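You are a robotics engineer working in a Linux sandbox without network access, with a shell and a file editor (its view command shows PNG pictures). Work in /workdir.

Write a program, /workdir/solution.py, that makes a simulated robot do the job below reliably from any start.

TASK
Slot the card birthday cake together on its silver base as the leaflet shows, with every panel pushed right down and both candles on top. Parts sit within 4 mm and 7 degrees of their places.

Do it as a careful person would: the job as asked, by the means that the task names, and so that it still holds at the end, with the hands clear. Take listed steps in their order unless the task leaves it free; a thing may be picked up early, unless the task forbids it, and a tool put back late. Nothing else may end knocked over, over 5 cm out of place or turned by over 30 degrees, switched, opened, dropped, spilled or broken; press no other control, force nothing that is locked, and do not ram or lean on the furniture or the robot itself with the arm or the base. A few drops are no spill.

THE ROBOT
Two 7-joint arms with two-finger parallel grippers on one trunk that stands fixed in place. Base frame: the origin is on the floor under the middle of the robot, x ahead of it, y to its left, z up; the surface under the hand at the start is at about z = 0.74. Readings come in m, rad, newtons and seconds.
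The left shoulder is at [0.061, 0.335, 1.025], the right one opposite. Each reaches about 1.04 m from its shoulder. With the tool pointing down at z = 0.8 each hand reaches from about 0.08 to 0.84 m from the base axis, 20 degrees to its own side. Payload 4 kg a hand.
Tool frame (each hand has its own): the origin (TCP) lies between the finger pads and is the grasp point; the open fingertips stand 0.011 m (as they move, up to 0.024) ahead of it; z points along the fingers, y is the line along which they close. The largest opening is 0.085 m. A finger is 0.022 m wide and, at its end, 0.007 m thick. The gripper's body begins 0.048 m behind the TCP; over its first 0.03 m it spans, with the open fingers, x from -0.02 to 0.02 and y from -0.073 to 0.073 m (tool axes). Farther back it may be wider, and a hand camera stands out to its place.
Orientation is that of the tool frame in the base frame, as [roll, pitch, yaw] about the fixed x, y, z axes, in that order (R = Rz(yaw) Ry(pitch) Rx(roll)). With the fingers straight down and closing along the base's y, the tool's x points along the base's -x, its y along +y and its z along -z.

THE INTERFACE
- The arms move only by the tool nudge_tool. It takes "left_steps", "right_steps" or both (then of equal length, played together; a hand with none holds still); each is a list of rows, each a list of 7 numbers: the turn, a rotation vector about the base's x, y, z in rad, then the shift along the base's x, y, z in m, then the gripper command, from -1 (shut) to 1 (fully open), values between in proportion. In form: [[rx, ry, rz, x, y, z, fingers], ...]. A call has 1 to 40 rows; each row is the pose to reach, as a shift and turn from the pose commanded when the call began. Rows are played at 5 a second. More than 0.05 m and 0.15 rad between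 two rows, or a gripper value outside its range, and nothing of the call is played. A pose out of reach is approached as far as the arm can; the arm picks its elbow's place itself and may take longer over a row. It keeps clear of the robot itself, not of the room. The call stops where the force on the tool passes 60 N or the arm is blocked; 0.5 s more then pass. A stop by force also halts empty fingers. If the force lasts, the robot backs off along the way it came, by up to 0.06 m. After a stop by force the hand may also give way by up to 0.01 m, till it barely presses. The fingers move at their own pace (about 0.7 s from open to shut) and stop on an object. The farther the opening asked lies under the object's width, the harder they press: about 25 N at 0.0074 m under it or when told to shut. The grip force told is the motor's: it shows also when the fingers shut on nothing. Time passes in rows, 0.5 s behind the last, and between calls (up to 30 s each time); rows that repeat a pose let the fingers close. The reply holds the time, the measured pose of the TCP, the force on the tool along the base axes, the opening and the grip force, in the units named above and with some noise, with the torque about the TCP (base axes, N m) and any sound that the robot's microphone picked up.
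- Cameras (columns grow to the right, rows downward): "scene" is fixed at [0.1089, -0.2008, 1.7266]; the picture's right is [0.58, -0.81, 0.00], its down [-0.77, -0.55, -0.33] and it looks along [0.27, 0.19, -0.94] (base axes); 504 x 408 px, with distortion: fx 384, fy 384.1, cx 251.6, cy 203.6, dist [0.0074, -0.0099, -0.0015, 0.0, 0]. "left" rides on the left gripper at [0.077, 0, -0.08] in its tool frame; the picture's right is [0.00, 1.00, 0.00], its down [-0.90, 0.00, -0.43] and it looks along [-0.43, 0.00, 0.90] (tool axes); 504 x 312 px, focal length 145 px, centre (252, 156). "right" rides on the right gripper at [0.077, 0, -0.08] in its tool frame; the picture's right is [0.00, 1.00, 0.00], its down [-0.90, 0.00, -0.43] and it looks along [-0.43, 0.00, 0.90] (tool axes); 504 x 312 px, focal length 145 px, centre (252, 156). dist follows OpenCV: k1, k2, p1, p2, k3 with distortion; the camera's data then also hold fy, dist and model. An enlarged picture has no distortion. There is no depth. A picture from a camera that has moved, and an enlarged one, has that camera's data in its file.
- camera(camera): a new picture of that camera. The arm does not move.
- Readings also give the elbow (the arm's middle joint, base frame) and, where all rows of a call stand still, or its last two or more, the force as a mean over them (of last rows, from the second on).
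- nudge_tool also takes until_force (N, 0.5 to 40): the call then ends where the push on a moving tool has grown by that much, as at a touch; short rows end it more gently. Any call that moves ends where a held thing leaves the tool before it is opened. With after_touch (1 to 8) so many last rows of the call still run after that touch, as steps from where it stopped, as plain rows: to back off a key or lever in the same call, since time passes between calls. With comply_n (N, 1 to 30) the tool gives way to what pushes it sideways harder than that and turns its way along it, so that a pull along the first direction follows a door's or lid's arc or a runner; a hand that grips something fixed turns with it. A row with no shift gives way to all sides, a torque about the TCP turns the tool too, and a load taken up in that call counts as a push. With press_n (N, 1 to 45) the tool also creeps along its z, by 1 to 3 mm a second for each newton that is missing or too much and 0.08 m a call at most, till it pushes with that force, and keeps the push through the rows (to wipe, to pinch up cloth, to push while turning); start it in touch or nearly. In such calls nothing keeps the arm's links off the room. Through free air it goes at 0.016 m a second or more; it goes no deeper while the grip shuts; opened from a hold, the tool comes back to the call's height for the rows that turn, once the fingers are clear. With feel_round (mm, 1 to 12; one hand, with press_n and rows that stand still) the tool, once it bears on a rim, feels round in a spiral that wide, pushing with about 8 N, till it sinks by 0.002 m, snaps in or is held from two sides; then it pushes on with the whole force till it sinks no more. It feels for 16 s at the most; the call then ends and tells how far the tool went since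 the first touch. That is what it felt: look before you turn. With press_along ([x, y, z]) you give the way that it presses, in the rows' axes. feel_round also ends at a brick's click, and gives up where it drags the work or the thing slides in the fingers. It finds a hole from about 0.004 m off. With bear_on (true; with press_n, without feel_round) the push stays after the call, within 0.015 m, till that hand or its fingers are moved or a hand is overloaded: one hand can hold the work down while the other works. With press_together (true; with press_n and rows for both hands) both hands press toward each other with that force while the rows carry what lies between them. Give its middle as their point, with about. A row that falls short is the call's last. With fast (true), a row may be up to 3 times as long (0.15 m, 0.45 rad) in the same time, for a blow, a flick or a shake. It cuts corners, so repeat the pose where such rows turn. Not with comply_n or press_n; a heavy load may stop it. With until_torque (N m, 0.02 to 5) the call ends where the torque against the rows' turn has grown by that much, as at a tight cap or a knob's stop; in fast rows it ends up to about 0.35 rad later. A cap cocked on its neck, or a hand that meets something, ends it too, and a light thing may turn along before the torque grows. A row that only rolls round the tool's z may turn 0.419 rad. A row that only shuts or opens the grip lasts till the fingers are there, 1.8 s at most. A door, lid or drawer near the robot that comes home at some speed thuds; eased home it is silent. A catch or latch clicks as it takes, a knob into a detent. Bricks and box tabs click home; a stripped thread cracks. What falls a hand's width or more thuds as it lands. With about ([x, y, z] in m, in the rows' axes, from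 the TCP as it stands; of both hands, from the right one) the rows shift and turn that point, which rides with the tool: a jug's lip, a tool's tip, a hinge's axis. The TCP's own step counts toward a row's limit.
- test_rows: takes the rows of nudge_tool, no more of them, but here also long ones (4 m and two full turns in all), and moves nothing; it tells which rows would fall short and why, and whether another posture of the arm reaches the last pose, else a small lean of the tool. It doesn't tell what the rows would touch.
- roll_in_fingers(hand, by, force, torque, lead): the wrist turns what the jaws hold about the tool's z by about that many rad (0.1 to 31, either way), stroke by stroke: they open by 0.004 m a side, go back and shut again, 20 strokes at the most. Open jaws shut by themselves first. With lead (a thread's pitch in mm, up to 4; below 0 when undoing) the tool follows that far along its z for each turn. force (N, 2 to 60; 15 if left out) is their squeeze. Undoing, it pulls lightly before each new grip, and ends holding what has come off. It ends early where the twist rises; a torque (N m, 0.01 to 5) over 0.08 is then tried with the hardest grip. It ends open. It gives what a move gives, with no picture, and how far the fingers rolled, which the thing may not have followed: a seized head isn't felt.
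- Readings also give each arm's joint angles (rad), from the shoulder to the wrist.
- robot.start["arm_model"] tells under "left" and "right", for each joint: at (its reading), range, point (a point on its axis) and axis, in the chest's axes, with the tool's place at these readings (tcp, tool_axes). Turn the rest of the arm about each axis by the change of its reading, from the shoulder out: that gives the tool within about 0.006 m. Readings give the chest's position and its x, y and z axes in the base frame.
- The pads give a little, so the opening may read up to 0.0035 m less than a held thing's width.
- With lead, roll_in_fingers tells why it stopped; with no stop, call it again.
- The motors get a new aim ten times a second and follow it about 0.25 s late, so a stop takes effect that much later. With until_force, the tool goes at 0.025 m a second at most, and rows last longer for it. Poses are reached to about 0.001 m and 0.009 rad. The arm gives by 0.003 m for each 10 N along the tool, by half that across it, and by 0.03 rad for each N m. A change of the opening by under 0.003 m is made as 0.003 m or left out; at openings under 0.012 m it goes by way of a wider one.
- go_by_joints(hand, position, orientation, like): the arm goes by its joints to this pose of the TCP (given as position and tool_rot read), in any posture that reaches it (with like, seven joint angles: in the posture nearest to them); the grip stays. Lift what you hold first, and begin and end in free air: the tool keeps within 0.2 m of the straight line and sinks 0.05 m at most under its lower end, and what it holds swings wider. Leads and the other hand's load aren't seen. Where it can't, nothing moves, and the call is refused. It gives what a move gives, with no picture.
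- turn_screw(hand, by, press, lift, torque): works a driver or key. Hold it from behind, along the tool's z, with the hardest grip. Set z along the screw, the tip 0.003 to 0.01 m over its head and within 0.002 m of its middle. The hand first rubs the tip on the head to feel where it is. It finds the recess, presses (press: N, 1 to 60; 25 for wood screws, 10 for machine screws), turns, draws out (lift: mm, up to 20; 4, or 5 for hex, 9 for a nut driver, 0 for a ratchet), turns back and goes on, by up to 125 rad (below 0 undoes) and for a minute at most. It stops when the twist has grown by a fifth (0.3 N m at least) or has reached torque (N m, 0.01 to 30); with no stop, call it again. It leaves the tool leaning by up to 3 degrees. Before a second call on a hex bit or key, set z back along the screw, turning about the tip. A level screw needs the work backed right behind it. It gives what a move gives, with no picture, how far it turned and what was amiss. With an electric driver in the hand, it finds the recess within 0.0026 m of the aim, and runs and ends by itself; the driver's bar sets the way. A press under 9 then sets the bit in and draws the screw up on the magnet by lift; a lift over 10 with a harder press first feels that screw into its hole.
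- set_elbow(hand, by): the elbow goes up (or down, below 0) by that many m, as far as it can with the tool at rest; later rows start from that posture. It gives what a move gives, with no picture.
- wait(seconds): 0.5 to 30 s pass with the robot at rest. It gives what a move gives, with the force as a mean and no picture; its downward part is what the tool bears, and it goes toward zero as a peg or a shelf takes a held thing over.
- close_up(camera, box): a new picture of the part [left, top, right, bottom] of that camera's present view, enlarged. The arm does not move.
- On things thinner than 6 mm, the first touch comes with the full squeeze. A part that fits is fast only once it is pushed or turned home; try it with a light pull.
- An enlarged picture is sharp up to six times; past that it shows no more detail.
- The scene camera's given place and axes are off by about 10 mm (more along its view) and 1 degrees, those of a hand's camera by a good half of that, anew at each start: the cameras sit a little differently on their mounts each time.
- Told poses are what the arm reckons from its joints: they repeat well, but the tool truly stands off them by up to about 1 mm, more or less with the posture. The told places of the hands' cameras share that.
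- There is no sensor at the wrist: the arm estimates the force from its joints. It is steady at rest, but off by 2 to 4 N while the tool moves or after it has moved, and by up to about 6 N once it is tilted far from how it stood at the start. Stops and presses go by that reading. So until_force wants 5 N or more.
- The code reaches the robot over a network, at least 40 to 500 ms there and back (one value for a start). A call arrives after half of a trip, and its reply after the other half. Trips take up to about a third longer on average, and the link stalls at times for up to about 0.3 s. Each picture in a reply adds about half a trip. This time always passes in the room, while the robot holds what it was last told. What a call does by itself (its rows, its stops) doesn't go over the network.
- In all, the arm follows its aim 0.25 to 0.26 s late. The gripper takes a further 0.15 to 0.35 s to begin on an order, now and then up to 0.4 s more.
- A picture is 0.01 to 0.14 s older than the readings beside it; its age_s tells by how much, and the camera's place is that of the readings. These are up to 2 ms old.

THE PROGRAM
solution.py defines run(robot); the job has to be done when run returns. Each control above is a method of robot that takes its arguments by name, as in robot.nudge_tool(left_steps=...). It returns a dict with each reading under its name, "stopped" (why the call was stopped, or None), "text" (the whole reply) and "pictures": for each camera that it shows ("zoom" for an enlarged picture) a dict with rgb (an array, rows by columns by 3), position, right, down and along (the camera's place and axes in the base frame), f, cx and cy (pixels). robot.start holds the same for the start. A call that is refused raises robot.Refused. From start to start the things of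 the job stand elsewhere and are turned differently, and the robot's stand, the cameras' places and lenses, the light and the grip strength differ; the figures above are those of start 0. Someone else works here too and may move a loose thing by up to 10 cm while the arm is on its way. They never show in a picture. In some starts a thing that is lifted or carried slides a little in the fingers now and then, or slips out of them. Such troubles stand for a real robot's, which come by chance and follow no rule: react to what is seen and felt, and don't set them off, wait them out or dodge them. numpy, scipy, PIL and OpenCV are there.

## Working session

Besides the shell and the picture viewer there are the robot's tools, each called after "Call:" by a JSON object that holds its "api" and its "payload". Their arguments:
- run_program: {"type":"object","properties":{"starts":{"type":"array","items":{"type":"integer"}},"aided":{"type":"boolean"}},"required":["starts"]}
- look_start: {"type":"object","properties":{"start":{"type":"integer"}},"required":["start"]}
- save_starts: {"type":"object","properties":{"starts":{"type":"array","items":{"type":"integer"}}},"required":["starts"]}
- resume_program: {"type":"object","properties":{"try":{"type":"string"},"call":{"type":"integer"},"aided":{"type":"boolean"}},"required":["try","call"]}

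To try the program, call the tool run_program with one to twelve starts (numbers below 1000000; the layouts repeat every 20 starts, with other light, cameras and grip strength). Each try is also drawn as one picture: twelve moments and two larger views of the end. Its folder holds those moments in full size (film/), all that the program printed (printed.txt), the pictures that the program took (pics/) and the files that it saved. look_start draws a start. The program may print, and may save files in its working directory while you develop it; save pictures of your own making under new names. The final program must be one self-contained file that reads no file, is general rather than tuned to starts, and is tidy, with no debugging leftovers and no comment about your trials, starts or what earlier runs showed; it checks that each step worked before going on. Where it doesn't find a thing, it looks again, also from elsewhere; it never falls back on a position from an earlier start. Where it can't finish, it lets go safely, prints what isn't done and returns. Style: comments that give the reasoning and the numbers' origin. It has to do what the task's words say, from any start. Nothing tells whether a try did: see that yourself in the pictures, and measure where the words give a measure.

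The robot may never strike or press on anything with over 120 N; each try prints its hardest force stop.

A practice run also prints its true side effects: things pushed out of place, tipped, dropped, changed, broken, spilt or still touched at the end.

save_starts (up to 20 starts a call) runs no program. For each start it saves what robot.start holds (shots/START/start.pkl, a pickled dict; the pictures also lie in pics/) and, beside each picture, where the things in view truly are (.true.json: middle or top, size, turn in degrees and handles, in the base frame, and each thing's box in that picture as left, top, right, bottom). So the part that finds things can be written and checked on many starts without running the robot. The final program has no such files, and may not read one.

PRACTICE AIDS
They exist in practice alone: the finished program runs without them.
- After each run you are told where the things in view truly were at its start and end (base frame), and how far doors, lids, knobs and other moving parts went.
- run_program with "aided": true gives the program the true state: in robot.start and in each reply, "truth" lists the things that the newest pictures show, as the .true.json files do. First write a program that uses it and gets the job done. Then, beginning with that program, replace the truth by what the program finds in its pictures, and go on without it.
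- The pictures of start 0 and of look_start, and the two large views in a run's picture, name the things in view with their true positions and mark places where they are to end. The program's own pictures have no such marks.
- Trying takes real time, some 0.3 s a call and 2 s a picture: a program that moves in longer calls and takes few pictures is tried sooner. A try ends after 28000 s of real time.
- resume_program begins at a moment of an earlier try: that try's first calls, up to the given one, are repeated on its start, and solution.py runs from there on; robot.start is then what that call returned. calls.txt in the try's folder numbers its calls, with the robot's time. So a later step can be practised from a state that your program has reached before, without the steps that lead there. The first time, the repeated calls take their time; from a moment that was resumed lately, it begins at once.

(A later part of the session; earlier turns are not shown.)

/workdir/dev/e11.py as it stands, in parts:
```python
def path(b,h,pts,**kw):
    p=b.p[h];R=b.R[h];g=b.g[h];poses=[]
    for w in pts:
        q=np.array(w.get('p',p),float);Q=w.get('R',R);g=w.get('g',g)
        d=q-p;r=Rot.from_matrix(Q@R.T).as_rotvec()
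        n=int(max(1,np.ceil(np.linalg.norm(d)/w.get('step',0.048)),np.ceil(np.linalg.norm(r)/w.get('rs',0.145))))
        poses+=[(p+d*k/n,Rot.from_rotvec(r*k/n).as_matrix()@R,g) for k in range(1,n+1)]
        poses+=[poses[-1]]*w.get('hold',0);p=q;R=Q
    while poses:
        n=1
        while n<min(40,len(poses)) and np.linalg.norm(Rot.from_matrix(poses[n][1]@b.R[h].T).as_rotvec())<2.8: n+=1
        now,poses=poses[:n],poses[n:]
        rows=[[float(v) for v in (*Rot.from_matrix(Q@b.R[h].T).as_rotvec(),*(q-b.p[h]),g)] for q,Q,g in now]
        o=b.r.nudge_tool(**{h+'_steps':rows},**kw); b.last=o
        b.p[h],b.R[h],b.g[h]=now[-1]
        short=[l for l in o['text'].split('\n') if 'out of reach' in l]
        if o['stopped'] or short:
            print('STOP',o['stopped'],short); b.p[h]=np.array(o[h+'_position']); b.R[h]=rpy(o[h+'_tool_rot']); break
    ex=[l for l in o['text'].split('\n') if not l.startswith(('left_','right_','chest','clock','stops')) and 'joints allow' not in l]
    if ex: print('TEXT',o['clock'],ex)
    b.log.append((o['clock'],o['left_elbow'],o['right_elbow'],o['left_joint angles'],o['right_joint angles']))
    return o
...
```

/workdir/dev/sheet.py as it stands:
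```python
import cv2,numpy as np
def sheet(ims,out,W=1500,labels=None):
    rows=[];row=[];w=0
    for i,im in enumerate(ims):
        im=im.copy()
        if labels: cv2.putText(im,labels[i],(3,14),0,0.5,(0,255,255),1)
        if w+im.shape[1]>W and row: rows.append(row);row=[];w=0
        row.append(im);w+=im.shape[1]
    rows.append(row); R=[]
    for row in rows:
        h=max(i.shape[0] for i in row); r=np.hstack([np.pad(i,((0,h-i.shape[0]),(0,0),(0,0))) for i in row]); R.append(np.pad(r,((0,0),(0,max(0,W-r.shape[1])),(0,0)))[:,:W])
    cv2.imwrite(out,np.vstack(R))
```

View /workdir/view/a.png

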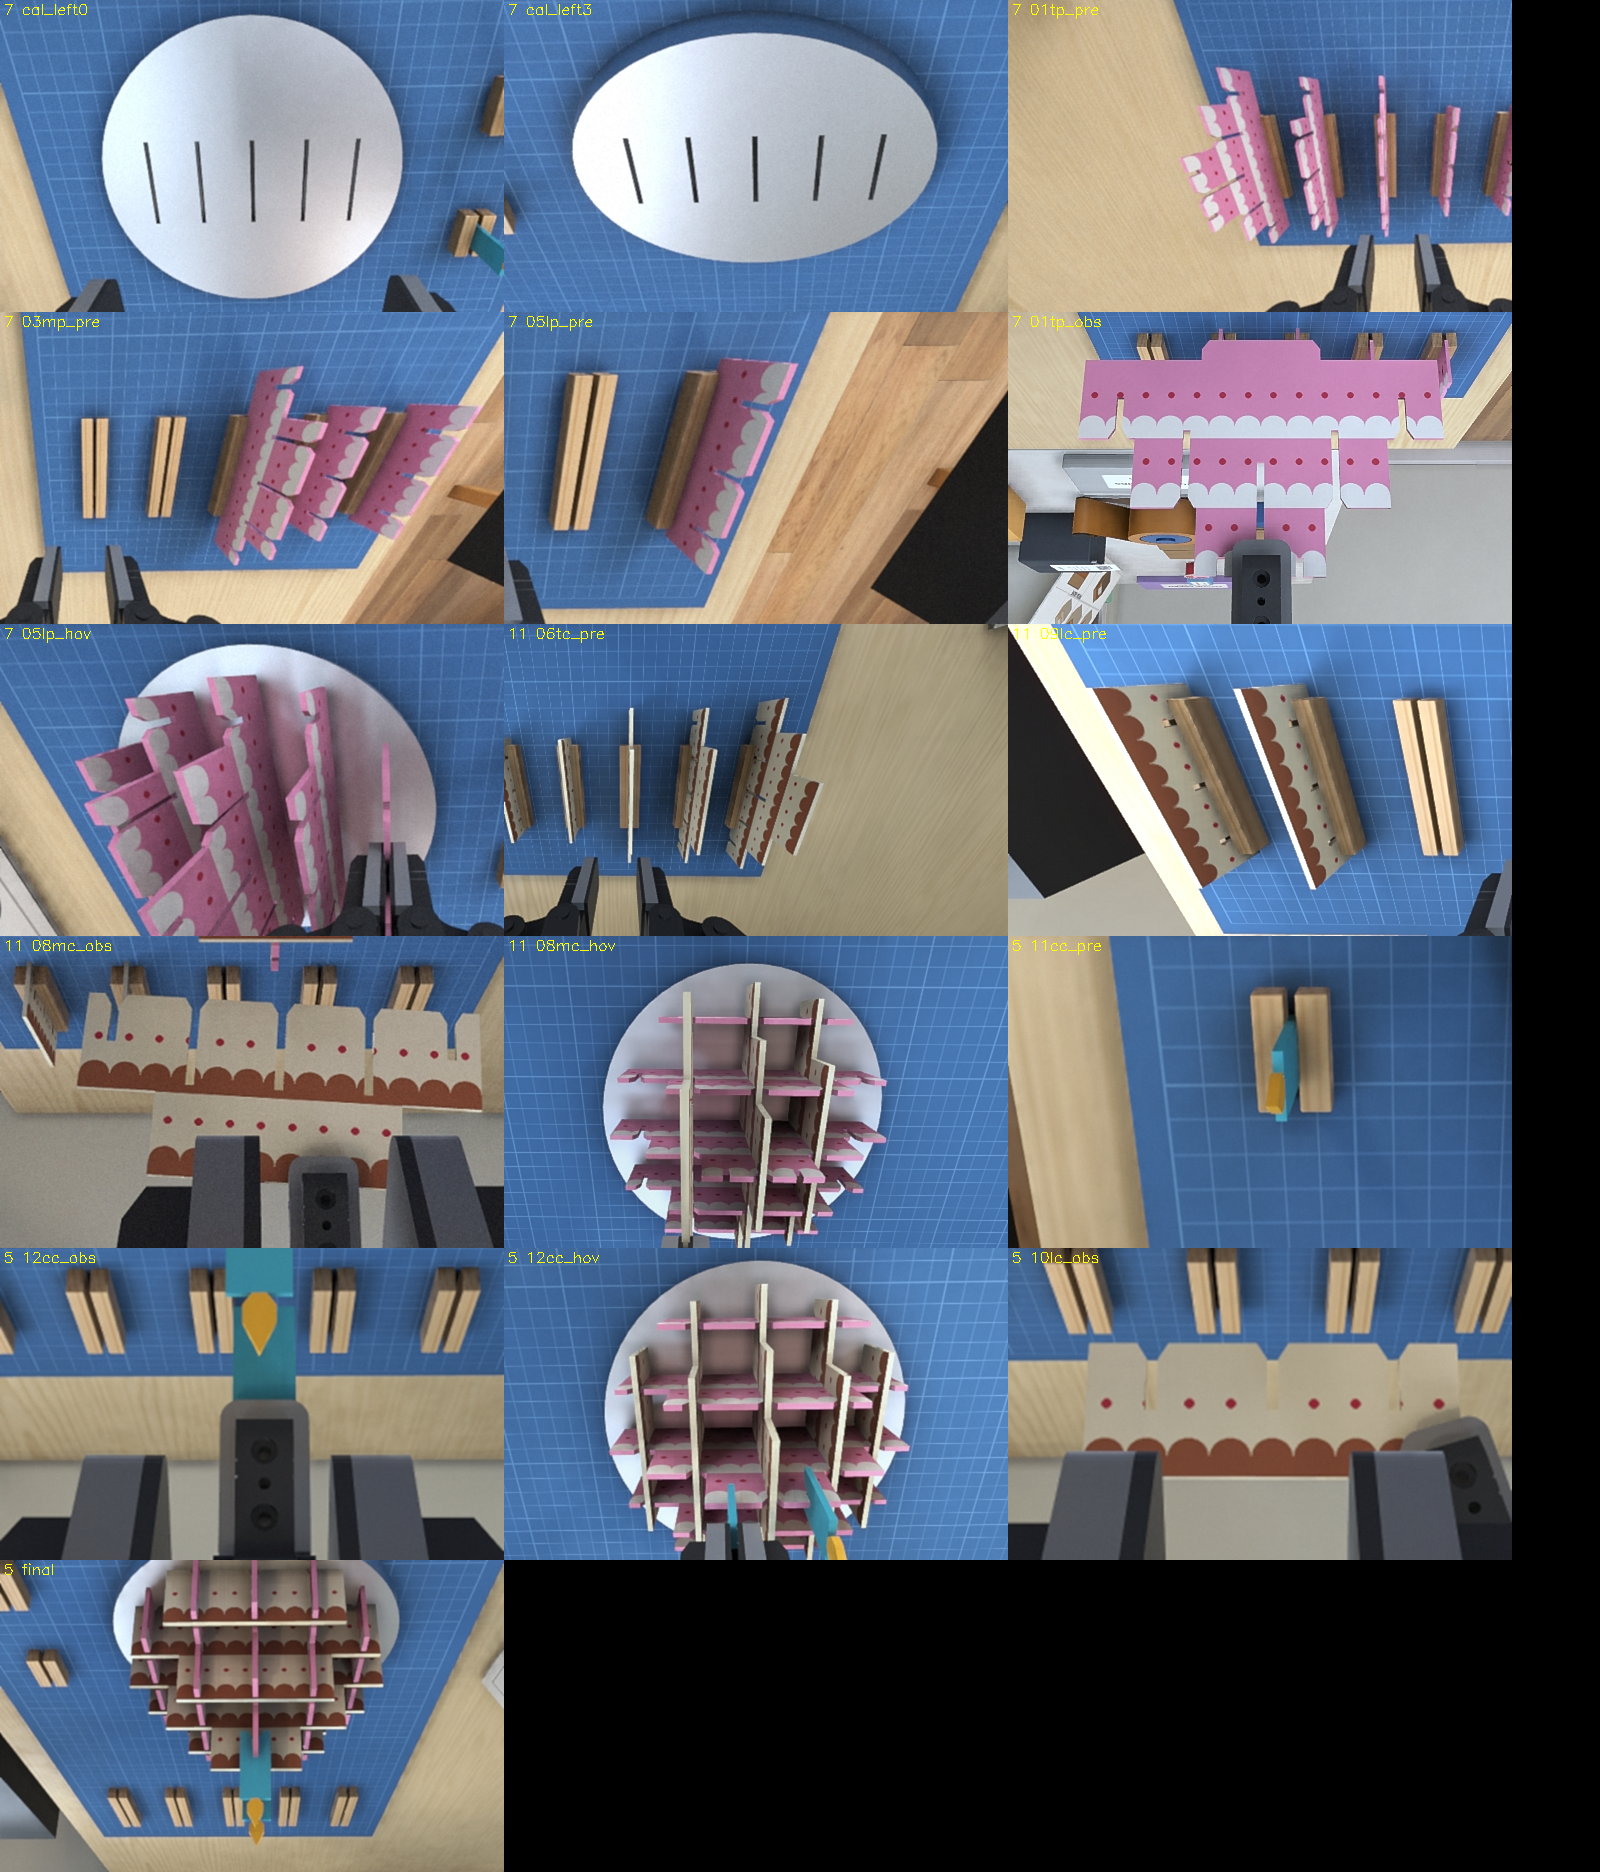

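```bash
cd /workdir; mkdir -p src; cat > src/a_head.py <<'EOF'
"""Slot the card birthday cake together on its silver base."""
from dataclasses import dataclass

import cv2
import numpy as np
from scipy import ndimage
from scipy.optimize import least_squares
from scipy.spatial import cKDTree
from scipy.spatial.transform import Rotation

MM = 0.001
QUARTER = np.pi / 2
X, Y, Z = np.eye(3)

BASE_RADIUS = 85 * MM
BASE_THICKNESS = 12 * MM
SLOTS = np.array([-58, -30, 0, 30, 58]) * MM
SLOT_LENGTH, SLOT_WIDTH = 51 * MM, 3 * MM
CARD = 2.4 * MM
BASE_TOP_GUESS = 0.762


class Pose:
    """A rigid frame: its origin p and its axes, the columns of R."""

    def __init__(self, p=(0, 0, 0), R=np.eye(3)):
        self.p, self.R = np.array(p, float), np.array(R, float)

    def __mul__(self, other):
        return Pose(self(other.p), self.R @ other.R)

    def __call__(self, points):
        return np.asarray(points) @ self.R.T + self.p

    def inverse(self):
        return Pose(-self.p @ self.R, self.R.T)

    def shifted(self, by):
        return Pose(self.p + by, self.R)

    def varied(self, change):
        """This frame shifted by change[:3] and turned by change[3:], both in its own axes."""
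        return self * Pose(change[:3], turn(change[3:]))

    @property
    def yaw(self):
        return np.arctan2(self.R[1, 0], self.R[0, 0])


def turn(vector):
    return Rotation.from_rotvec(vector).as_matrix()


def turn_between(R_from, R_to):
    return Rotation.from_matrix(R_to @ R_from.T).as_rotvec()


def upright(p, yaw):
    return Pose(p, turn(Z * yaw))


def length(vector):
    return np.linalg.norm(vector, axis=-1)
EOF
cat > src/b_see.py <<'EOF'


class View:
    """A picture and the camera that took it; mount is the camera's error on its hand."""

    def __init__(self, picture, mount=Pose()):
        axes = np.array([picture[k] for k in ("right", "down", "along")], float).T
        self.told = Pose(picture["position"], Rotation.from_matrix(axes).as_matrix())
        self.camera = self.told * mount
        self.f = picture["f"]
        self.centre = np.array([picture["cx"], picture["cy"]]) - 0.5    # in pixel indices
        self.rgb = np.asarray(picture["rgb"], np.float32)

    def project(self, points, camera=None):
        local = (camera or self.camera).inverse()(points)
        return self.centre + self.f * local[..., :2] / np.maximum(local[..., 2:], 1e-6)

    def onto_plane(self, pixels, point, normal):
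        rays = np.insert((pixels - self.centre) / self.f, 2, 1, axis=-1) @ self.camera.R.T
        reach = ((point - self.camera.p) @ normal) / (rays @ normal)
        return self.camera.p + rays * reach[..., None]

    def sample(self, channel, points):
        """The channel's values where these points show; NaN outside the picture."""
        u, v = np.moveaxis(self.project(points), -1, 0)
        return ndimage.map_coordinates(channel, [v, u], order=1, cval=np.nan)

    def ratio(self, a, b):
        """Log ratio of two colour channels: it is the same in light and in shade."""
        return np.log((self.rgb[..., "rgb".index(a)] + 8) / (self.rgb[..., "rgb".index(b)] + 8))

    def brightness(self):
        return np.log(self.rgb[..., 0] + 20)

    def board(self):
        """1 on the blue board, 0 on everything else."""
        return np.clip((self.ratio("b", "r") - 0.4) / 0.25, 0, 1)


def find_edges(view, channel, points, normals, reach, least):
    steps = np.linspace(-reach, reach, 41)
    profiles = view.sample(channel, points[:, None] + normals[:, None] * steps[:, None])
    width = max(1.5, 0.4 * MM / (steps[1] - steps[0]))
    fall = -ndimage.gaussian_filter1d(profiles, width, axis=1, order=1, mode="nearest") * width * 2.5
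    seen = np.isfinite(fall).all(axis=1)
    fall = np.nan_to_num(fall)
    best = fall.argmax(axis=1)
    seen &= (best > 0) & (best < len(steps) - 1) & (fall.max(axis=1) > least)
    rows, best = np.flatnonzero(seen), best[seen]
    a, b, c = (fall[rows, best + k] for k in (-1, 0, 1))
    offset = steps[best] + (steps[1] - steps[0]) * 0.5 * (a - c) / (a - 2 * b + c - 1e-9)
    return rows, view.project(points[rows] + normals[rows] * offset[:, None])


@dataclass
class Edges:
    """Edge points of a flat thing (in its own frame) and the pixels where they were seen."""
    view: View
    points: np.ndarray
    normals: np.ndarray
    face: np.ndarray
    pixels: np.ndarray

    def misfit(self, pose, camera=None):
        """How far each edge lies from where the pose puts it, in mm."""
        camera = pose.inverse() * (camera or self.view.camera)
        rays = np.insert((self.pixels - self.view.centre) / self.view.f, 2, 1, axis=-1) @ camera.R.T
        reach = ((self.points - camera.p) @ self.face) / (rays @ self.face)
        return ((camera.p + rays * reach[:, None] - self.points) * self.normals).sum(axis=1) / MM


def fit_pose(pose, misfit, freedom, noise=0.2):
    """Robust fit; freedom is how far each of the six changes is expected to go (0: fixed)."""
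    free = np.flatnonzero(freedom)
    scale = np.asarray(freedom, float)[free]

    def varied(x):
        change = np.zeros(6)
        change[free] = x * scale
        return pose.varied(change)

    fit = least_squares(lambda x: np.r_[misfit(varied(x)), noise * x], np.zeros(len(free)),
                        loss="soft_l1", f_scale=noise)
    return varied(fit.x)


def fit_outline(view, channel, least, pose, outline, freedom, reaches):
    points, normals, face = outline
    edges = None
    for reach in reaches:
        rows, pixels = find_edges(view, channel, pose(points), normals @ pose.R.T, reach, least)
        edges = Edges(view, points[rows], normals[rows], face, pixels)
        if len(rows) >= 8:
            pose = fit_pose(pose, edges.misfit, freedom)
    return pose, edges


def rim_outline():
    angles = np.linspace(0, 2 * np.pi, 120, endpoint=False)
    normals = np.c_[np.cos(angles), np.sin(angles), 0 * angles]
    return normals * BASE_RADIUS, normals, Z


def base_outline():
    """Rim and slot edges; the normals point from the bright top into the dark."""
    points, normals, _ = map(list, rim_outline())
    for x in SLOTS:
        for side in (-1, 1):
            for y in np.linspace(-0.42, 0.42, 8) * SLOT_LENGTH:
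                points.append([x + side * SLOT_WIDTH / 2, y, 0])
                normals.append(-side * X)
            points.append([x, side * SLOT_LENGTH / 2, 0])
            normals.append(-side * Y)
    return np.array(points), np.array(normals), Z


def grid(centre, half, step):
    ticks = np.arange(-half, half + step / 2, step)
    return np.asarray(centre) + ticks[:, None, None] * X + ticks[None, :, None] * Y


def spot_base(view, near, radius):
    """Middle of the best disc of the base's size with blue board all round it, and its score."""
    step = 2 * MM
    places = grid(near, radius + BASE_RADIUS + 0.02, step)
    board = np.nan_to_num(view.sample(view.board(), places), nan=0.5).astype(np.float32)
    r = length(grid([0, 0, 0], BASE_RADIUS + 0.02, step)) - BASE_RADIUS
    outer, inner = (r > 0.002) & (r < 0.016), (r < -0.002) & (r > -0.016)
    score = cv2.filter2D(board, -1, (outer / outer.sum() - inner / inner.sum()).astype(np.float32))
    best = np.unravel_index(score.argmax(), score.shape)
    return places[best], score[best]


def slot_yaw(view, base):
    """The turn of the base at which its five slots look darkest."""
    along = np.linspace(-0.4, 0.4, 9) * SLOT_LENGTH
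    lines = (SLOTS[:, None, None] * X + along[:, None] * Y).reshape(-1, 3)
    blurred = ndimage.minimum_filter(view.brightness(), 5)
    yaws = np.radians(np.arange(-90, 90))
    dark = [np.nanmean(view.sample(blurred, (base * upright([0, 0, 0], yaw))(lines))) for yaw in yaws]
    return yaws[np.argmin(ndimage.gaussian_filter1d(dark, 1.5, mode="wrap"))]
EOF
cat > dev/t1.py <<'EOF'
import sys,glob,pickle,time; sys.path.insert(0,'dev')
exec(open('src/a_head.py').read()+open('src/b_see.py').read())
def load(run,n): return pickle.load(open(f'runs/{run}/{n}.pkl','rb'))
def empty_base(view,near):
    c,score=spot_base(view,near,0.03)
    pose=Pose(c)
    pose,e=fit_outline(view,view.brightness(),0.15,pose,rim_outline(),[.02,.02,.02,.01,.01,0],[.012,.005,.002])
    pose=pose*upright([0,0,0],slot_yaw(view,pose))
    pose,e=fit_outline(view,view.brightness(),0.15,pose,base_outline(),[.02,.02,.02,.03,.03,.03],[.0028,.0014,.0014])
    return pose,e,score
def calibrate(es,base,tilt=0):
    def f(x):
        m=Pose().varied(x[:6]); b=base.varied(np.r_[x[6:9],0,0,x[9]])
        return np.concatenate([e.misfit(b,e.view.told*m) for e in es]+[x[:3]/0.01*.2,x[3:6]/0.02*.2])
    r=least_squares(f,np.zeros(10),loss='soft_l1',f_scale=0.2,x_scale=1e-3)
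    return Pose().varied(r.x[:6]),base.varied(np.r_[r.x[6:9],0,0,r.x[9]]),r
if __name__=='__main__':
  for run in ['009_start1','012_start5','012_start7','012_start11','012_start12']:
    for h in('left','right'):
        es=[];t=time.time()
        for k in range(4):
            p=load(run,f'cal_{h}{k}'); v=View(p)
            if k==0: B=np.array([t['centre'] for t in p['state']['truth'] if t['name'].startswith('slot')][0]); B[2]=.762
            pose,e,sc=empty_base(v,B); m=e.misfit(pose); es.append(e)
            rim=length(e.points)>0.08; sw=(abs(e.normals[:,0])==1)&~rim; sl=(abs(e.normals[:,1])==1)&~rim
            print('  ',k,np.round((pose.p-B)*1e3,2),np.round(Rotation.from_matrix(pose.R).as_rotvec(),4),len(m),'rms %.3f rim %.2f w %.2f l %.2f sc %.2f'%(m.std(),m[rim].mean(),m[sw].mean(),m[sl].mean(),sc))
        mount,base,r=calibrate(es,Pose(B))
        print(run,h,'mount',np.round(r.x[:3]*1e3,2),np.round(r.x[3:6],4),'base',np.round(r.x[6:9]*1e3,2),round(r.x[9],4),[e.misfit(base,e.view.told*mount).std().round(2) for e in es],round(time.time()-t,2))
EOF
python dev/t1.py
```

```text
   0 [-0.84  4.45 -5.21] [ 0.0021 -0.0073 -0.0004] 210 rms 0.276 rim 0.01 w 0.48 l 0.55 sc 0.93
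   1 [ 3.69  0.65 -5.68] [-0.008  -0.0042  0.0011] 210 rms 0.309 rim 0.01 w 0.57 l 0.51 sc 0.90
   2 [-0.96  6.66 -3.27] [ 0.0021 -0.0066 -0.0024] 201 rms 0.310 rim 0.01 w 0.49 l 0.52 sc 0.92
   3 [-4.86 -0.49 -5.34] [0.0043 0.0038 0.0002] 210 rms 0.303 rim 0.01 w 0.56 l 0.52 sc 0.90
009_start1 left mount [-1.98 -0.43 -7.54] [0.0038 0.0076 0.0016] base [-0.57  0.05  0.92] 0.0021 [np.float64(0.26), np.float64(0.39), np.float64(0.3), np.float64(0.28)] 0.27
   0 [ -2.4   -3.57 -11.08] [ 0.0065  0.0127 -0.0064] 210 rms 0.337 rim 0.01 w 0.60 l 0.58 sc 0.76
   1 [  4.76  -1.47 -11.26] [-0.0051  0.0031 -0.006 ] 210 rms 0.325 rim 0.01 w 0.59 l 0.63 sc 0.68
   2 [-2.56 -7.86 -7.99] [ 0.0048  0.0104 -0.0095] 205 rms 0.345 rim 0.01 w 0.60 l 0.56 sc 0.83
   3 [ -4.49   3.48 -11.06] [ 0.0039 -0.0036 -0.0041] 210 rms 0.326 rim 0.01 w 0.59 l 0.62 sc 0.69
009_start1 right mount [  0.76   0.21 -13.45] [-0.0053  0.0081  0.0043] base [0.05 1.02 1.52] -0.0065 [np.float64(0.37), np.float64(0.36), np.float64(0.31), np.float64(0.33)] 0.27
   0 [-0.76 -1.92  8.2 ] [0.0035 0.0127 0.0098] 210 rms 0.290 rim 0.01 w 0.50 l 0.58 sc 0.80
   1 [ 1.55 -0.99  8.25] [-0.0136  0.0013  0.01  ] 210 rms 0.315 rim 0.01 w 0.56 l 0.60 sc 0.80
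   2 [0.79 1.01 8.31] [-0.0016 -0.0076  0.0089] 210 rms 0.302 rim 0.01 w 0.55 l 0.55 sc 0.80
   3 [3.19 5.6  6.23] [-0.0038 -0.0035  0.014 ] 210 rms 0.278 rim 0.01 w 0.49 l 0.67 sc 0.93
012_start5 left mount [ 2.22 -1.06  7.95] [ 0.0049 -0.015   0.003 ] base [-0.04 -0.41  0.18] -0.0002 [np.float64(0.3), np.float64(0.34), np.float64(0.3), np.float64(0.25)] 0.26
   0 [1.31 3.63 8.27] [-0.0107  0.0141  0.0104] 210 rms 0.274 rim 0.01 w 0.49 l 0.49 sc 0.79
   1 [ 3.83 -2.32  8.41] [0.0078 0.0121 0.0105] 210 rms 0.286 rim 0.01 w 0.52 l 0.50 sc 0.78
   2 [-2.34 -4.9   8.34] [ 0.0128 -0.0097  0.0115] 210 rms 0.252 rim 0.01 w 0.45 l 0.49 sc 0.79
   3 [-0.63 -7.85  5.47] [ 0.0122 -0.0134  0.0031] 210 rms 0.244 rim 0.01 w 0.42 l 0.54 sc 0.88
012_start5 right mount [-2.64  2.65  9.85] [0.0128 0.0038 0.013 ] base [-0.57 -0.62 -0.34] 0.0007 [np.float64(0.3), np.float64(0.28), np.float64(0.25), np.float64(0.23)] 0.29
   0 [ 0.66 -3.94  4.4 ] [-0.0149 -0.0015  0.014 ] 210 rms 0.280 rim 0.01 w 0.49 l 0.55 sc 0.94
   1 [4.34 0.33 4.32] [ 0.0011 -0.0152  0.0146] 210 rms 0.315 rim 0.01 w 0.58 l 0.55 sc 0.93
   2 [0.15 3.65 4.3 ] [0.0164 0.0072 0.013 ] 210 rms 0.297 rim 0.01 w 0.54 l 0.53 sc 0.93
   3 [-0.49  8.19 -0.87] [0.0146 0.0128 0.0088] 210 rms 0.280 rim 0.01 w 0.48 l 0.65 sc 0.99
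012_start7 left mount [ 0.81 -1.05  5.61] [-0.0134 -0.0036  0.0157] base [ 0.36 -0.07 -0.25] -0.0019 [np.float64(0.26), np.float64(0.34), np.float64(0.32), np.float64(0.26)] 0.29
   0 [-0.96  0.53 -2.74] [ 0.0002 -0.0001  0.0048] 210 rms 0.158 rim 0.01 w 0.28 l 0.21 sc 0.96
   1 [ 0.41  0.69 -2.79] [-0.0043 -0.0005  0.0043] 210 rms 0.214 rim 0.01 w 0.37 l 0.32 sc 0.97
   2 [ 0.51 -0.59 -2.86] [0.0014 0.0046 0.0041] 210 rms 0.148 rim 0.01 w 0.25 l 0.29 sc 0.97
   3 [-0.14  1.06 -2.26] [0.0002 0.0014 0.0072] 210 rms 0.180 rim 0.02 w 0.26 l 0.18 sc 0.99
012_start7 right mount [ 1.4   1.88 -2.06] [ 0.001  -0.0032 -0.0001] base [-0.25 -0.04 -0.23] 0.0035 [np.float64(0.16), np.float64(0.23), np.float64(0.16), np.float64(0.18)] 0.24
   0 [-8.65  0.   12.88] [0.006  0.0006 0.0012] 200 rms 0.198 rim 0.01 w 0.35 l 0.41 sc 0.65
   1 [ 0.49 -6.83 12.76] [-0.0011  0.0038  0.0008] 202 rms 0.261 rim 0.01 w 0.46 l 0.43 sc 0.64
   2 [ 7.54  2.07 12.96] [-0.0021  0.0032  0.0007] 205 rms 0.224 rim 0.01 w 0.40 l 0.40 sc 0.65
   3 [6.95 9.52 9.8 ] [-0.0035  0.0018  0.0006] 210 rms 0.201 rim 0.01 w 0.35 l 0.42 sc 0.84
012_start11 left mount [-8.71 -3.77 11.88] [0.0037 0.0029 0.0007] base [-0.62  1.13  0.27] 0.0018 [np.float64(0.2), np.float64(0.29), np.float64(0.22), np.float64(0.2)] 0.29
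   0 [-3.23 -0.31  0.8 ] [-0.0126 -0.0045 -0.0016] 210 rms 0.220 rim 0.01 w 0.39 l 0.44 sc 0.96
   1 [-1.97  3.18  0.67] [-0.0095  0.0128 -0.0004] 210 rms 0.257 rim 0.01 w 0.47 l 0.43 sc 0.97
   2 [1.73 1.77 0.49] [ 0.0121  0.0072 -0.0022] 210 rms 0.197 rim 0.01 w 0.34 l 0.44 sc 0.97
   3 [0.03 3.17 3.19] [0.0122 0.0073 0.0036] 210 rms 0.205 rim 0.02 w 0.35 l 0.44 sc 0.96
012_start11 right mount [ 4.02  1.53 -0.27] [ 0.0125 -0.007  -0.0049] base [-0.83  0.64  0.62] -0.0002 [np.float64(0.2), np.float64(0.25), np.float64(0.24), np.float64(0.2)] 0.24
   0 [  2.31   4.79 -17.91] [ 0.008  -0.0072 -0.0125] 210 rms 0.279 rim 0.01 w 0.47 l 0.58 sc 0.54
   1 [ -5.38   2.39 -17.52] [ 0.0068  0.0065 -0.0132] 210 rms 0.307 rim 0.01 w 0.56 l 0.58 sc 0.56
   2 [ -2.56  -5.21 -17.86] [-0.0048  0.0106 -0.0142] 210 rms 0.297 rim 0.01 w 0.55 l 0.53 sc 0.54
   3 [ -4.56 -16.38  -9.69] [-0.0063 -0.0022 -0.0143] 210 rms 0.256 rim 0.02 w 0.44 l 0.62 sc 0.96
012_start12 left mount [ -0.2    4.21 -17.99] [ 0.0057  0.0131 -0.0084] base [-0.23 -0.17 -0.19] 0.0007 [np.float64(0.31), np.float64(0.28), np.float64(0.33), np.float64(0.27)] 0.29
   0 [ 2.49 -3.97  1.42] [0.0068 0.0023 0.0075] 210 rms 0.193 rim 0.01 w 0.34 l 0.39 sc 0.96
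   1 [-5.63 -2.8   1.45] [ 0.0006 -0.0077  0.0052] 210 rms 0.236 rim 0.01 w 0.42 l 0.38 sc 0.96
   2 [-4.33  5.17  1.4 ] [-0.0023  0.0011  0.0099] 210 rms 0.204 rim 0.01 w 0.35 l 0.41 sc 0.95
   3 [-4.34  2.41  3.99] [-0.0044 -0.0046  0.0071] 210 rms 0.196 rim 0.01 w 0.33 l 0.40 sc 0.98
012_start12 right mount [-3.03 -5.25 -0.92] [-0.003  -0.0021  0.0059] base [-0.97  0.65  0.17] 0.0012 [np.float64(0.21), np.float64(0.27), np.float64(0.19), np.float64(0.17)] 0.26
```

```bash
cd /workdir; cat > dev/t2.py <<'EOF'
exec(open('dev/t1.py').read().split("if __name__")[0])
for gam in (1.0,1.5,2.2):
  View.brightness=lambda s:(s.rgb[...,0]/255)**gam
  print('gamma',gam)
  for run in ['009_start1','012_start5','012_start7','012_start11','012_start12']:
    for h in('left','right'):
        es=[];W=[];L=[]
        for k in range(4):
            p=load(run,f'cal_{h}{k}'); v=View(p)
            if k==0: B=np.array([t['centre'] for t in p['state']['truth'] if t['name'].startswith('slot')][0]); B[2]=.762
            c,score=spot_base(v,B,0.03); pose=Pose(c)
            pose,e=fit_outline(v,v.brightness(),0.04,pose,rim_outline(),[.02,.02,.02,.01,.01,0],[.012,.005,.002])
            pose=pose*upright([0,0,0],slot_yaw(v,pose))
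            pose,e=fit_outline(v,v.brightness(),0.04,pose,base_outline(),[.02,.02,.02,.03,.03,.03],[.0028,.0014,.0014])
            m=e.misfit(pose); es.append(e)
            rim=length(e.points)>0.08; sw=(abs(e.normals[:,0])==1)&~rim; sl=(abs(e.normals[:,1])==1)&~rim
            W.append(m[sw].mean()); L.append(m[sl].mean())
        mount,base,r=calibrate(es,Pose(B))
        pos=[np.mean((m*e.normals[:,0])[sw&(abs(e.points[:,0]-x)<0.003)]) for x in SLOTS]
        print(run[4:],h[0],'w',np.round(W,2),'l',np.round(L,2),'slots',np.round(pos,2),'base',np.round(r.x[6:9]*1e3,2),round(r.x[9],4),np.round([e.misfit(base,e.view.told*mount).std() for e in es],2))
EOF
python dev/t2.py
```

```text
gamma 1.0
start1 l w [0.33 0.4  0.35 0.37] l [0.3  0.27 0.25 0.28] slots [ 0.09  0.08  0.08  0.04 -0.06] base [-0.57  0.06  0.61] 0.0023 [0.2  0.28 0.24 0.19]
start1 r w [0.45 0.44 0.46 0.43] l [0.39 0.4  0.35 0.39] slots [ 0.19  0.17  0.07  0.02 -0.04] base [0.04 1.02 1.11] -0.0057 [0.29 0.26 0.24 0.23]
start5 l w [0.37 0.41 0.39 0.36] l [0.37 0.34 0.34 0.43] slots [ 0.15  0.1   0.01 -0.02 -0.07] base [-0.04 -0.4   0.47] -0.0003 [0.22 0.25 0.21 0.18]
start5 r w [0.35 0.35 0.33 0.31] l [0.29 0.3  0.28 0.31] slots [ 0.07  0.03 -0.02 -0.04 -0.11] base [-0.57 -0.61 -0.21] 0.0005 [0.22 0.19 0.18 0.17]
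start7 l w [0.36 0.42 0.39 0.36] l [0.34 0.34 0.32 0.38] slots [ 0.18  0.12  0.04 -0.03 -0.09] base [ 0.36 -0.07  0.02] -0.0009 [0.19 0.24 0.24 0.19]
start7 r w [0.24 0.28 0.22 0.23] l [0.15 0.2  0.2  0.11] slots [ 0.01  0.01  0.   -0.03 -0.03] base [-0.26 -0.05 -0.17] 0.0033 [0.15 0.17 0.14 0.14]
start11 l w [0.27 0.32 0.29 0.27] l [0.23 0.23 0.24 0.24] slots [ 0.11  0.09  0.02  0.02 -0.03] base [-0.61  1.14  0.39] 0.0019 [0.14 0.21 0.16 0.16]
start11 r w [0.28 0.3  0.25 0.27] l [0.25 0.24 0.25 0.21] slots [ 0.05  0.01 -0.06 -0.05 -0.05] base [-0.83  0.65  0.69] -0.0003 [0.15 0.18 0.18 0.16]
start12 l w [0.33 0.38 0.38 0.32] l [0.33 0.35 0.3  0.33] slots [ 0.12  0.07  0.04 -0.04 -0.06] base [-0.23 -0.18 -0.09] 0.0004 [0.22 0.21 0.24 0.2 ]
start12 r w [0.25 0.27 0.27 0.25] l [0.24 0.21 0.23 0.21] slots [ 0.03  0.03  0.01 -0.02 -0.07] base [-0.98  0.65  0.24] 0.0015 [0.17 0.19 0.14 0.14]
gamma 1.5
start1 l w [0.26 0.3  0.28 0.27] l [0.18 0.15 0.14 0.14] slots [-0.02  0.03  0.07  0.03 -0.04] base [-0.59  0.07  0.5 ] 0.0024 [0.18 0.24 0.21 0.17]
start1 r w [0.34 0.32 0.35 0.31] l [0.24 0.25 0.22 0.25] slots [ 0.1   0.12  0.05  0.01 -0.01] base [0.04 1.02 0.92] -0.0055 [0.23 0.2  0.2  0.18]
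start5 l w [0.29 0.3  0.3  0.29] l [0.23 0.22 0.22 0.27] slots [ 0.09  0.07 -0.   -0.01 -0.04] base [-0.04 -0.4   0.58] -0.0001 [0.18 0.2  0.17 0.15]
start5 r w [0.28 0.27 0.27 0.26] l [0.19 0.19 0.17 0.21] slots [ 0.04  0.02 -0.02 -0.02 -0.06] base [-0.57 -0.61 -0.16] 0.0004 [0.18 0.15 0.15 0.15]
start7 l w [0.28 0.31 0.3  0.29] l [0.2  0.22 0.2  0.23] slots [ 0.13  0.1   0.03 -0.01 -0.05] base [ 0.36 -0.07  0.09] -0.0008 [0.15 0.19 0.19 0.16]
start7 r w [0.23 0.25 0.2  0.21] l [0.12 0.15 0.15 0.07] slots [-0.01  0.01  0.01 -0.02 -0.01] base [-0.26 -0.05 -0.12] 0.0034 [0.14 0.16 0.14 0.14]
start11 l w [0.23 0.26 0.24 0.23] l [0.15 0.14 0.17 0.14] slots [ 0.07  0.06  0.02  0.02 -0.01] base [-0.61  1.14  0.44] 0.0017 [0.13 0.18 0.14 0.14]
start11 r w [0.23 0.23 0.21 0.22] l [0.17 0.15 0.17 0.14] slots [ 0.02 -0.   -0.06 -0.03 -0.02] base [-0.84  0.65  0.71] -0.0004 [0.13 0.15 0.16 0.15]
start12 l w [0.25 0.28 0.3  0.26] l [0.19 0.23 0.18 0.21] slots [ 0.08  0.04  0.03 -0.03 -0.02] base [-0.24 -0.17 -0.05] 0.0003 [0.18 0.19 0.2  0.17]
start12 r w [0.21 0.2  0.24 0.22] l [0.17 0.13 0.16 0.12] slots [ 0.01  0.03  0.02 -0.   -0.04] base [-0.98  0.65  0.29] 0.0016 [0.15 0.16 0.13 0.13]
gamma 2.2
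start1 l w [0.19 0.21 0.2  0.18] l [0.09 0.04 0.06 0.01] slots [-0.09 -0.02  0.07  0.03 -0.01] base [-0.6   0.07  0.36] 0.0023 [0.18 0.2  0.18 0.16]
start1 r w [0.22 0.2  0.24 0.18] l [0.07 0.09 0.11 0.09] slots [-0.02  0.03  0.03  0.02  0.04] base [0.05 1.02 0.74] -0.0055 [0.19 0.16 0.15 0.14]
start5 l w [0.2  0.19 0.2  0.21] l [0.09 0.08 0.08 0.11] slots [ 0.03  0.04 -0.01  0.01  0.01] base [-0.04 -0.39  0.68] 0.0002 [0.14 0.15 0.13 0.12]
start5 r w [0.2  0.18 0.2  0.19] l [0.08 0.08 0.06 0.11] slots [-0.    0.   -0.03 -0.   -0.02] base [-0.57 -0.6  -0.07] 0.0003 [0.15 0.12 0.12 0.13]
start7 l w [0.2  0.2  0.21 0.21] l [0.06 0.1  0.08 0.11] slots [ 0.08  0.07  0.02  0.01 -0.  ] base [ 0.36 -0.08  0.17] -0.0009 [0.12 0.15 0.15 0.13]
start7 r w [0.21 0.23 0.18 0.2 ] l [0.1  0.12 0.09 0.04] slots [-0.03 -0.    0.01 -0.01 -0.  ] base [-0.26 -0.05 -0.06] 0.0033 [0.14 0.15 0.14 0.13]
start11 l w [0.19 0.19 0.19 0.19] l [0.08 0.07 0.09 0.04] slots [0.03 0.04 0.01 0.03 0.01] base [-0.61  1.14  0.5 ] 0.0018 [0.12 0.16 0.13 0.14]
start11 r w [0.19 0.17 0.17 0.18] l [0.09 0.08 0.08 0.08] slots [-0.01 -0.02 -0.05 -0.02  0.02] base [-0.84  0.66  0.76] -0.0005 [0.12 0.13 0.15 0.14]
start12 l w [0.17 0.18 0.22 0.19] l [0.07 0.12 0.07 0.09] slots [ 0.03  0.02  0.01 -0.01  0.02] base [-0.24 -0.17  0.01] 0.0 [0.16 0.18 0.18 0.15]
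start12 r w [0.18 0.14 0.21 0.18] l [0.1  0.06 0.08 0.05] slots [-0.02  0.01  0.04  0.01 -0.02] base [-0.99  0.65  0.38] 0.0013 [0.15 0.14 0.13 0.12]
```

```bash
cd /workdir; python - <<'EOF'
import re
s=open('src/a_head.py').read()
s=s.replace("51 * MM, 3 * MM","50.8 * MM, 2.6 * MM").replace("CARD = 2.4 * MM","CARD = 2 * MM")
open('src/a_head.py','w').write(s)
s=open('src/b_see.py').read()
s=s.replace("return np.log(self.rgb[..., 0] + 20)","return (self.rgb[..., 0] / 255) ** 2.2")
open('src/b_see.py','w').write(s)
EOF
cat > dev/t3.py <<'EOF'
exec(open('dev/t1.py').read().split("if __name__")[0])
from sheet import sheet
ims=[];lab=[]
for run in ['012_start5','012_start11','012_start12']:
  for n in ['03mp_pre','06tc_pre','09lc_pre']:
    v=View(load(run,n)); r=v.ratio('r','g')
    ims.append(v.rgb[:,:,::-1].astype(np.uint8)[40:290,60:460]); ims.append(cv2.applyColorMap(np.clip((r+0.3)*130,0,255).astype(np.uint8),cv2.COLORMAP_TURBO)[40:290,60:460])
sheet(ims,'view/a.png',1600)
EOF
python dev/t3.py
```

```text
(no output)
```

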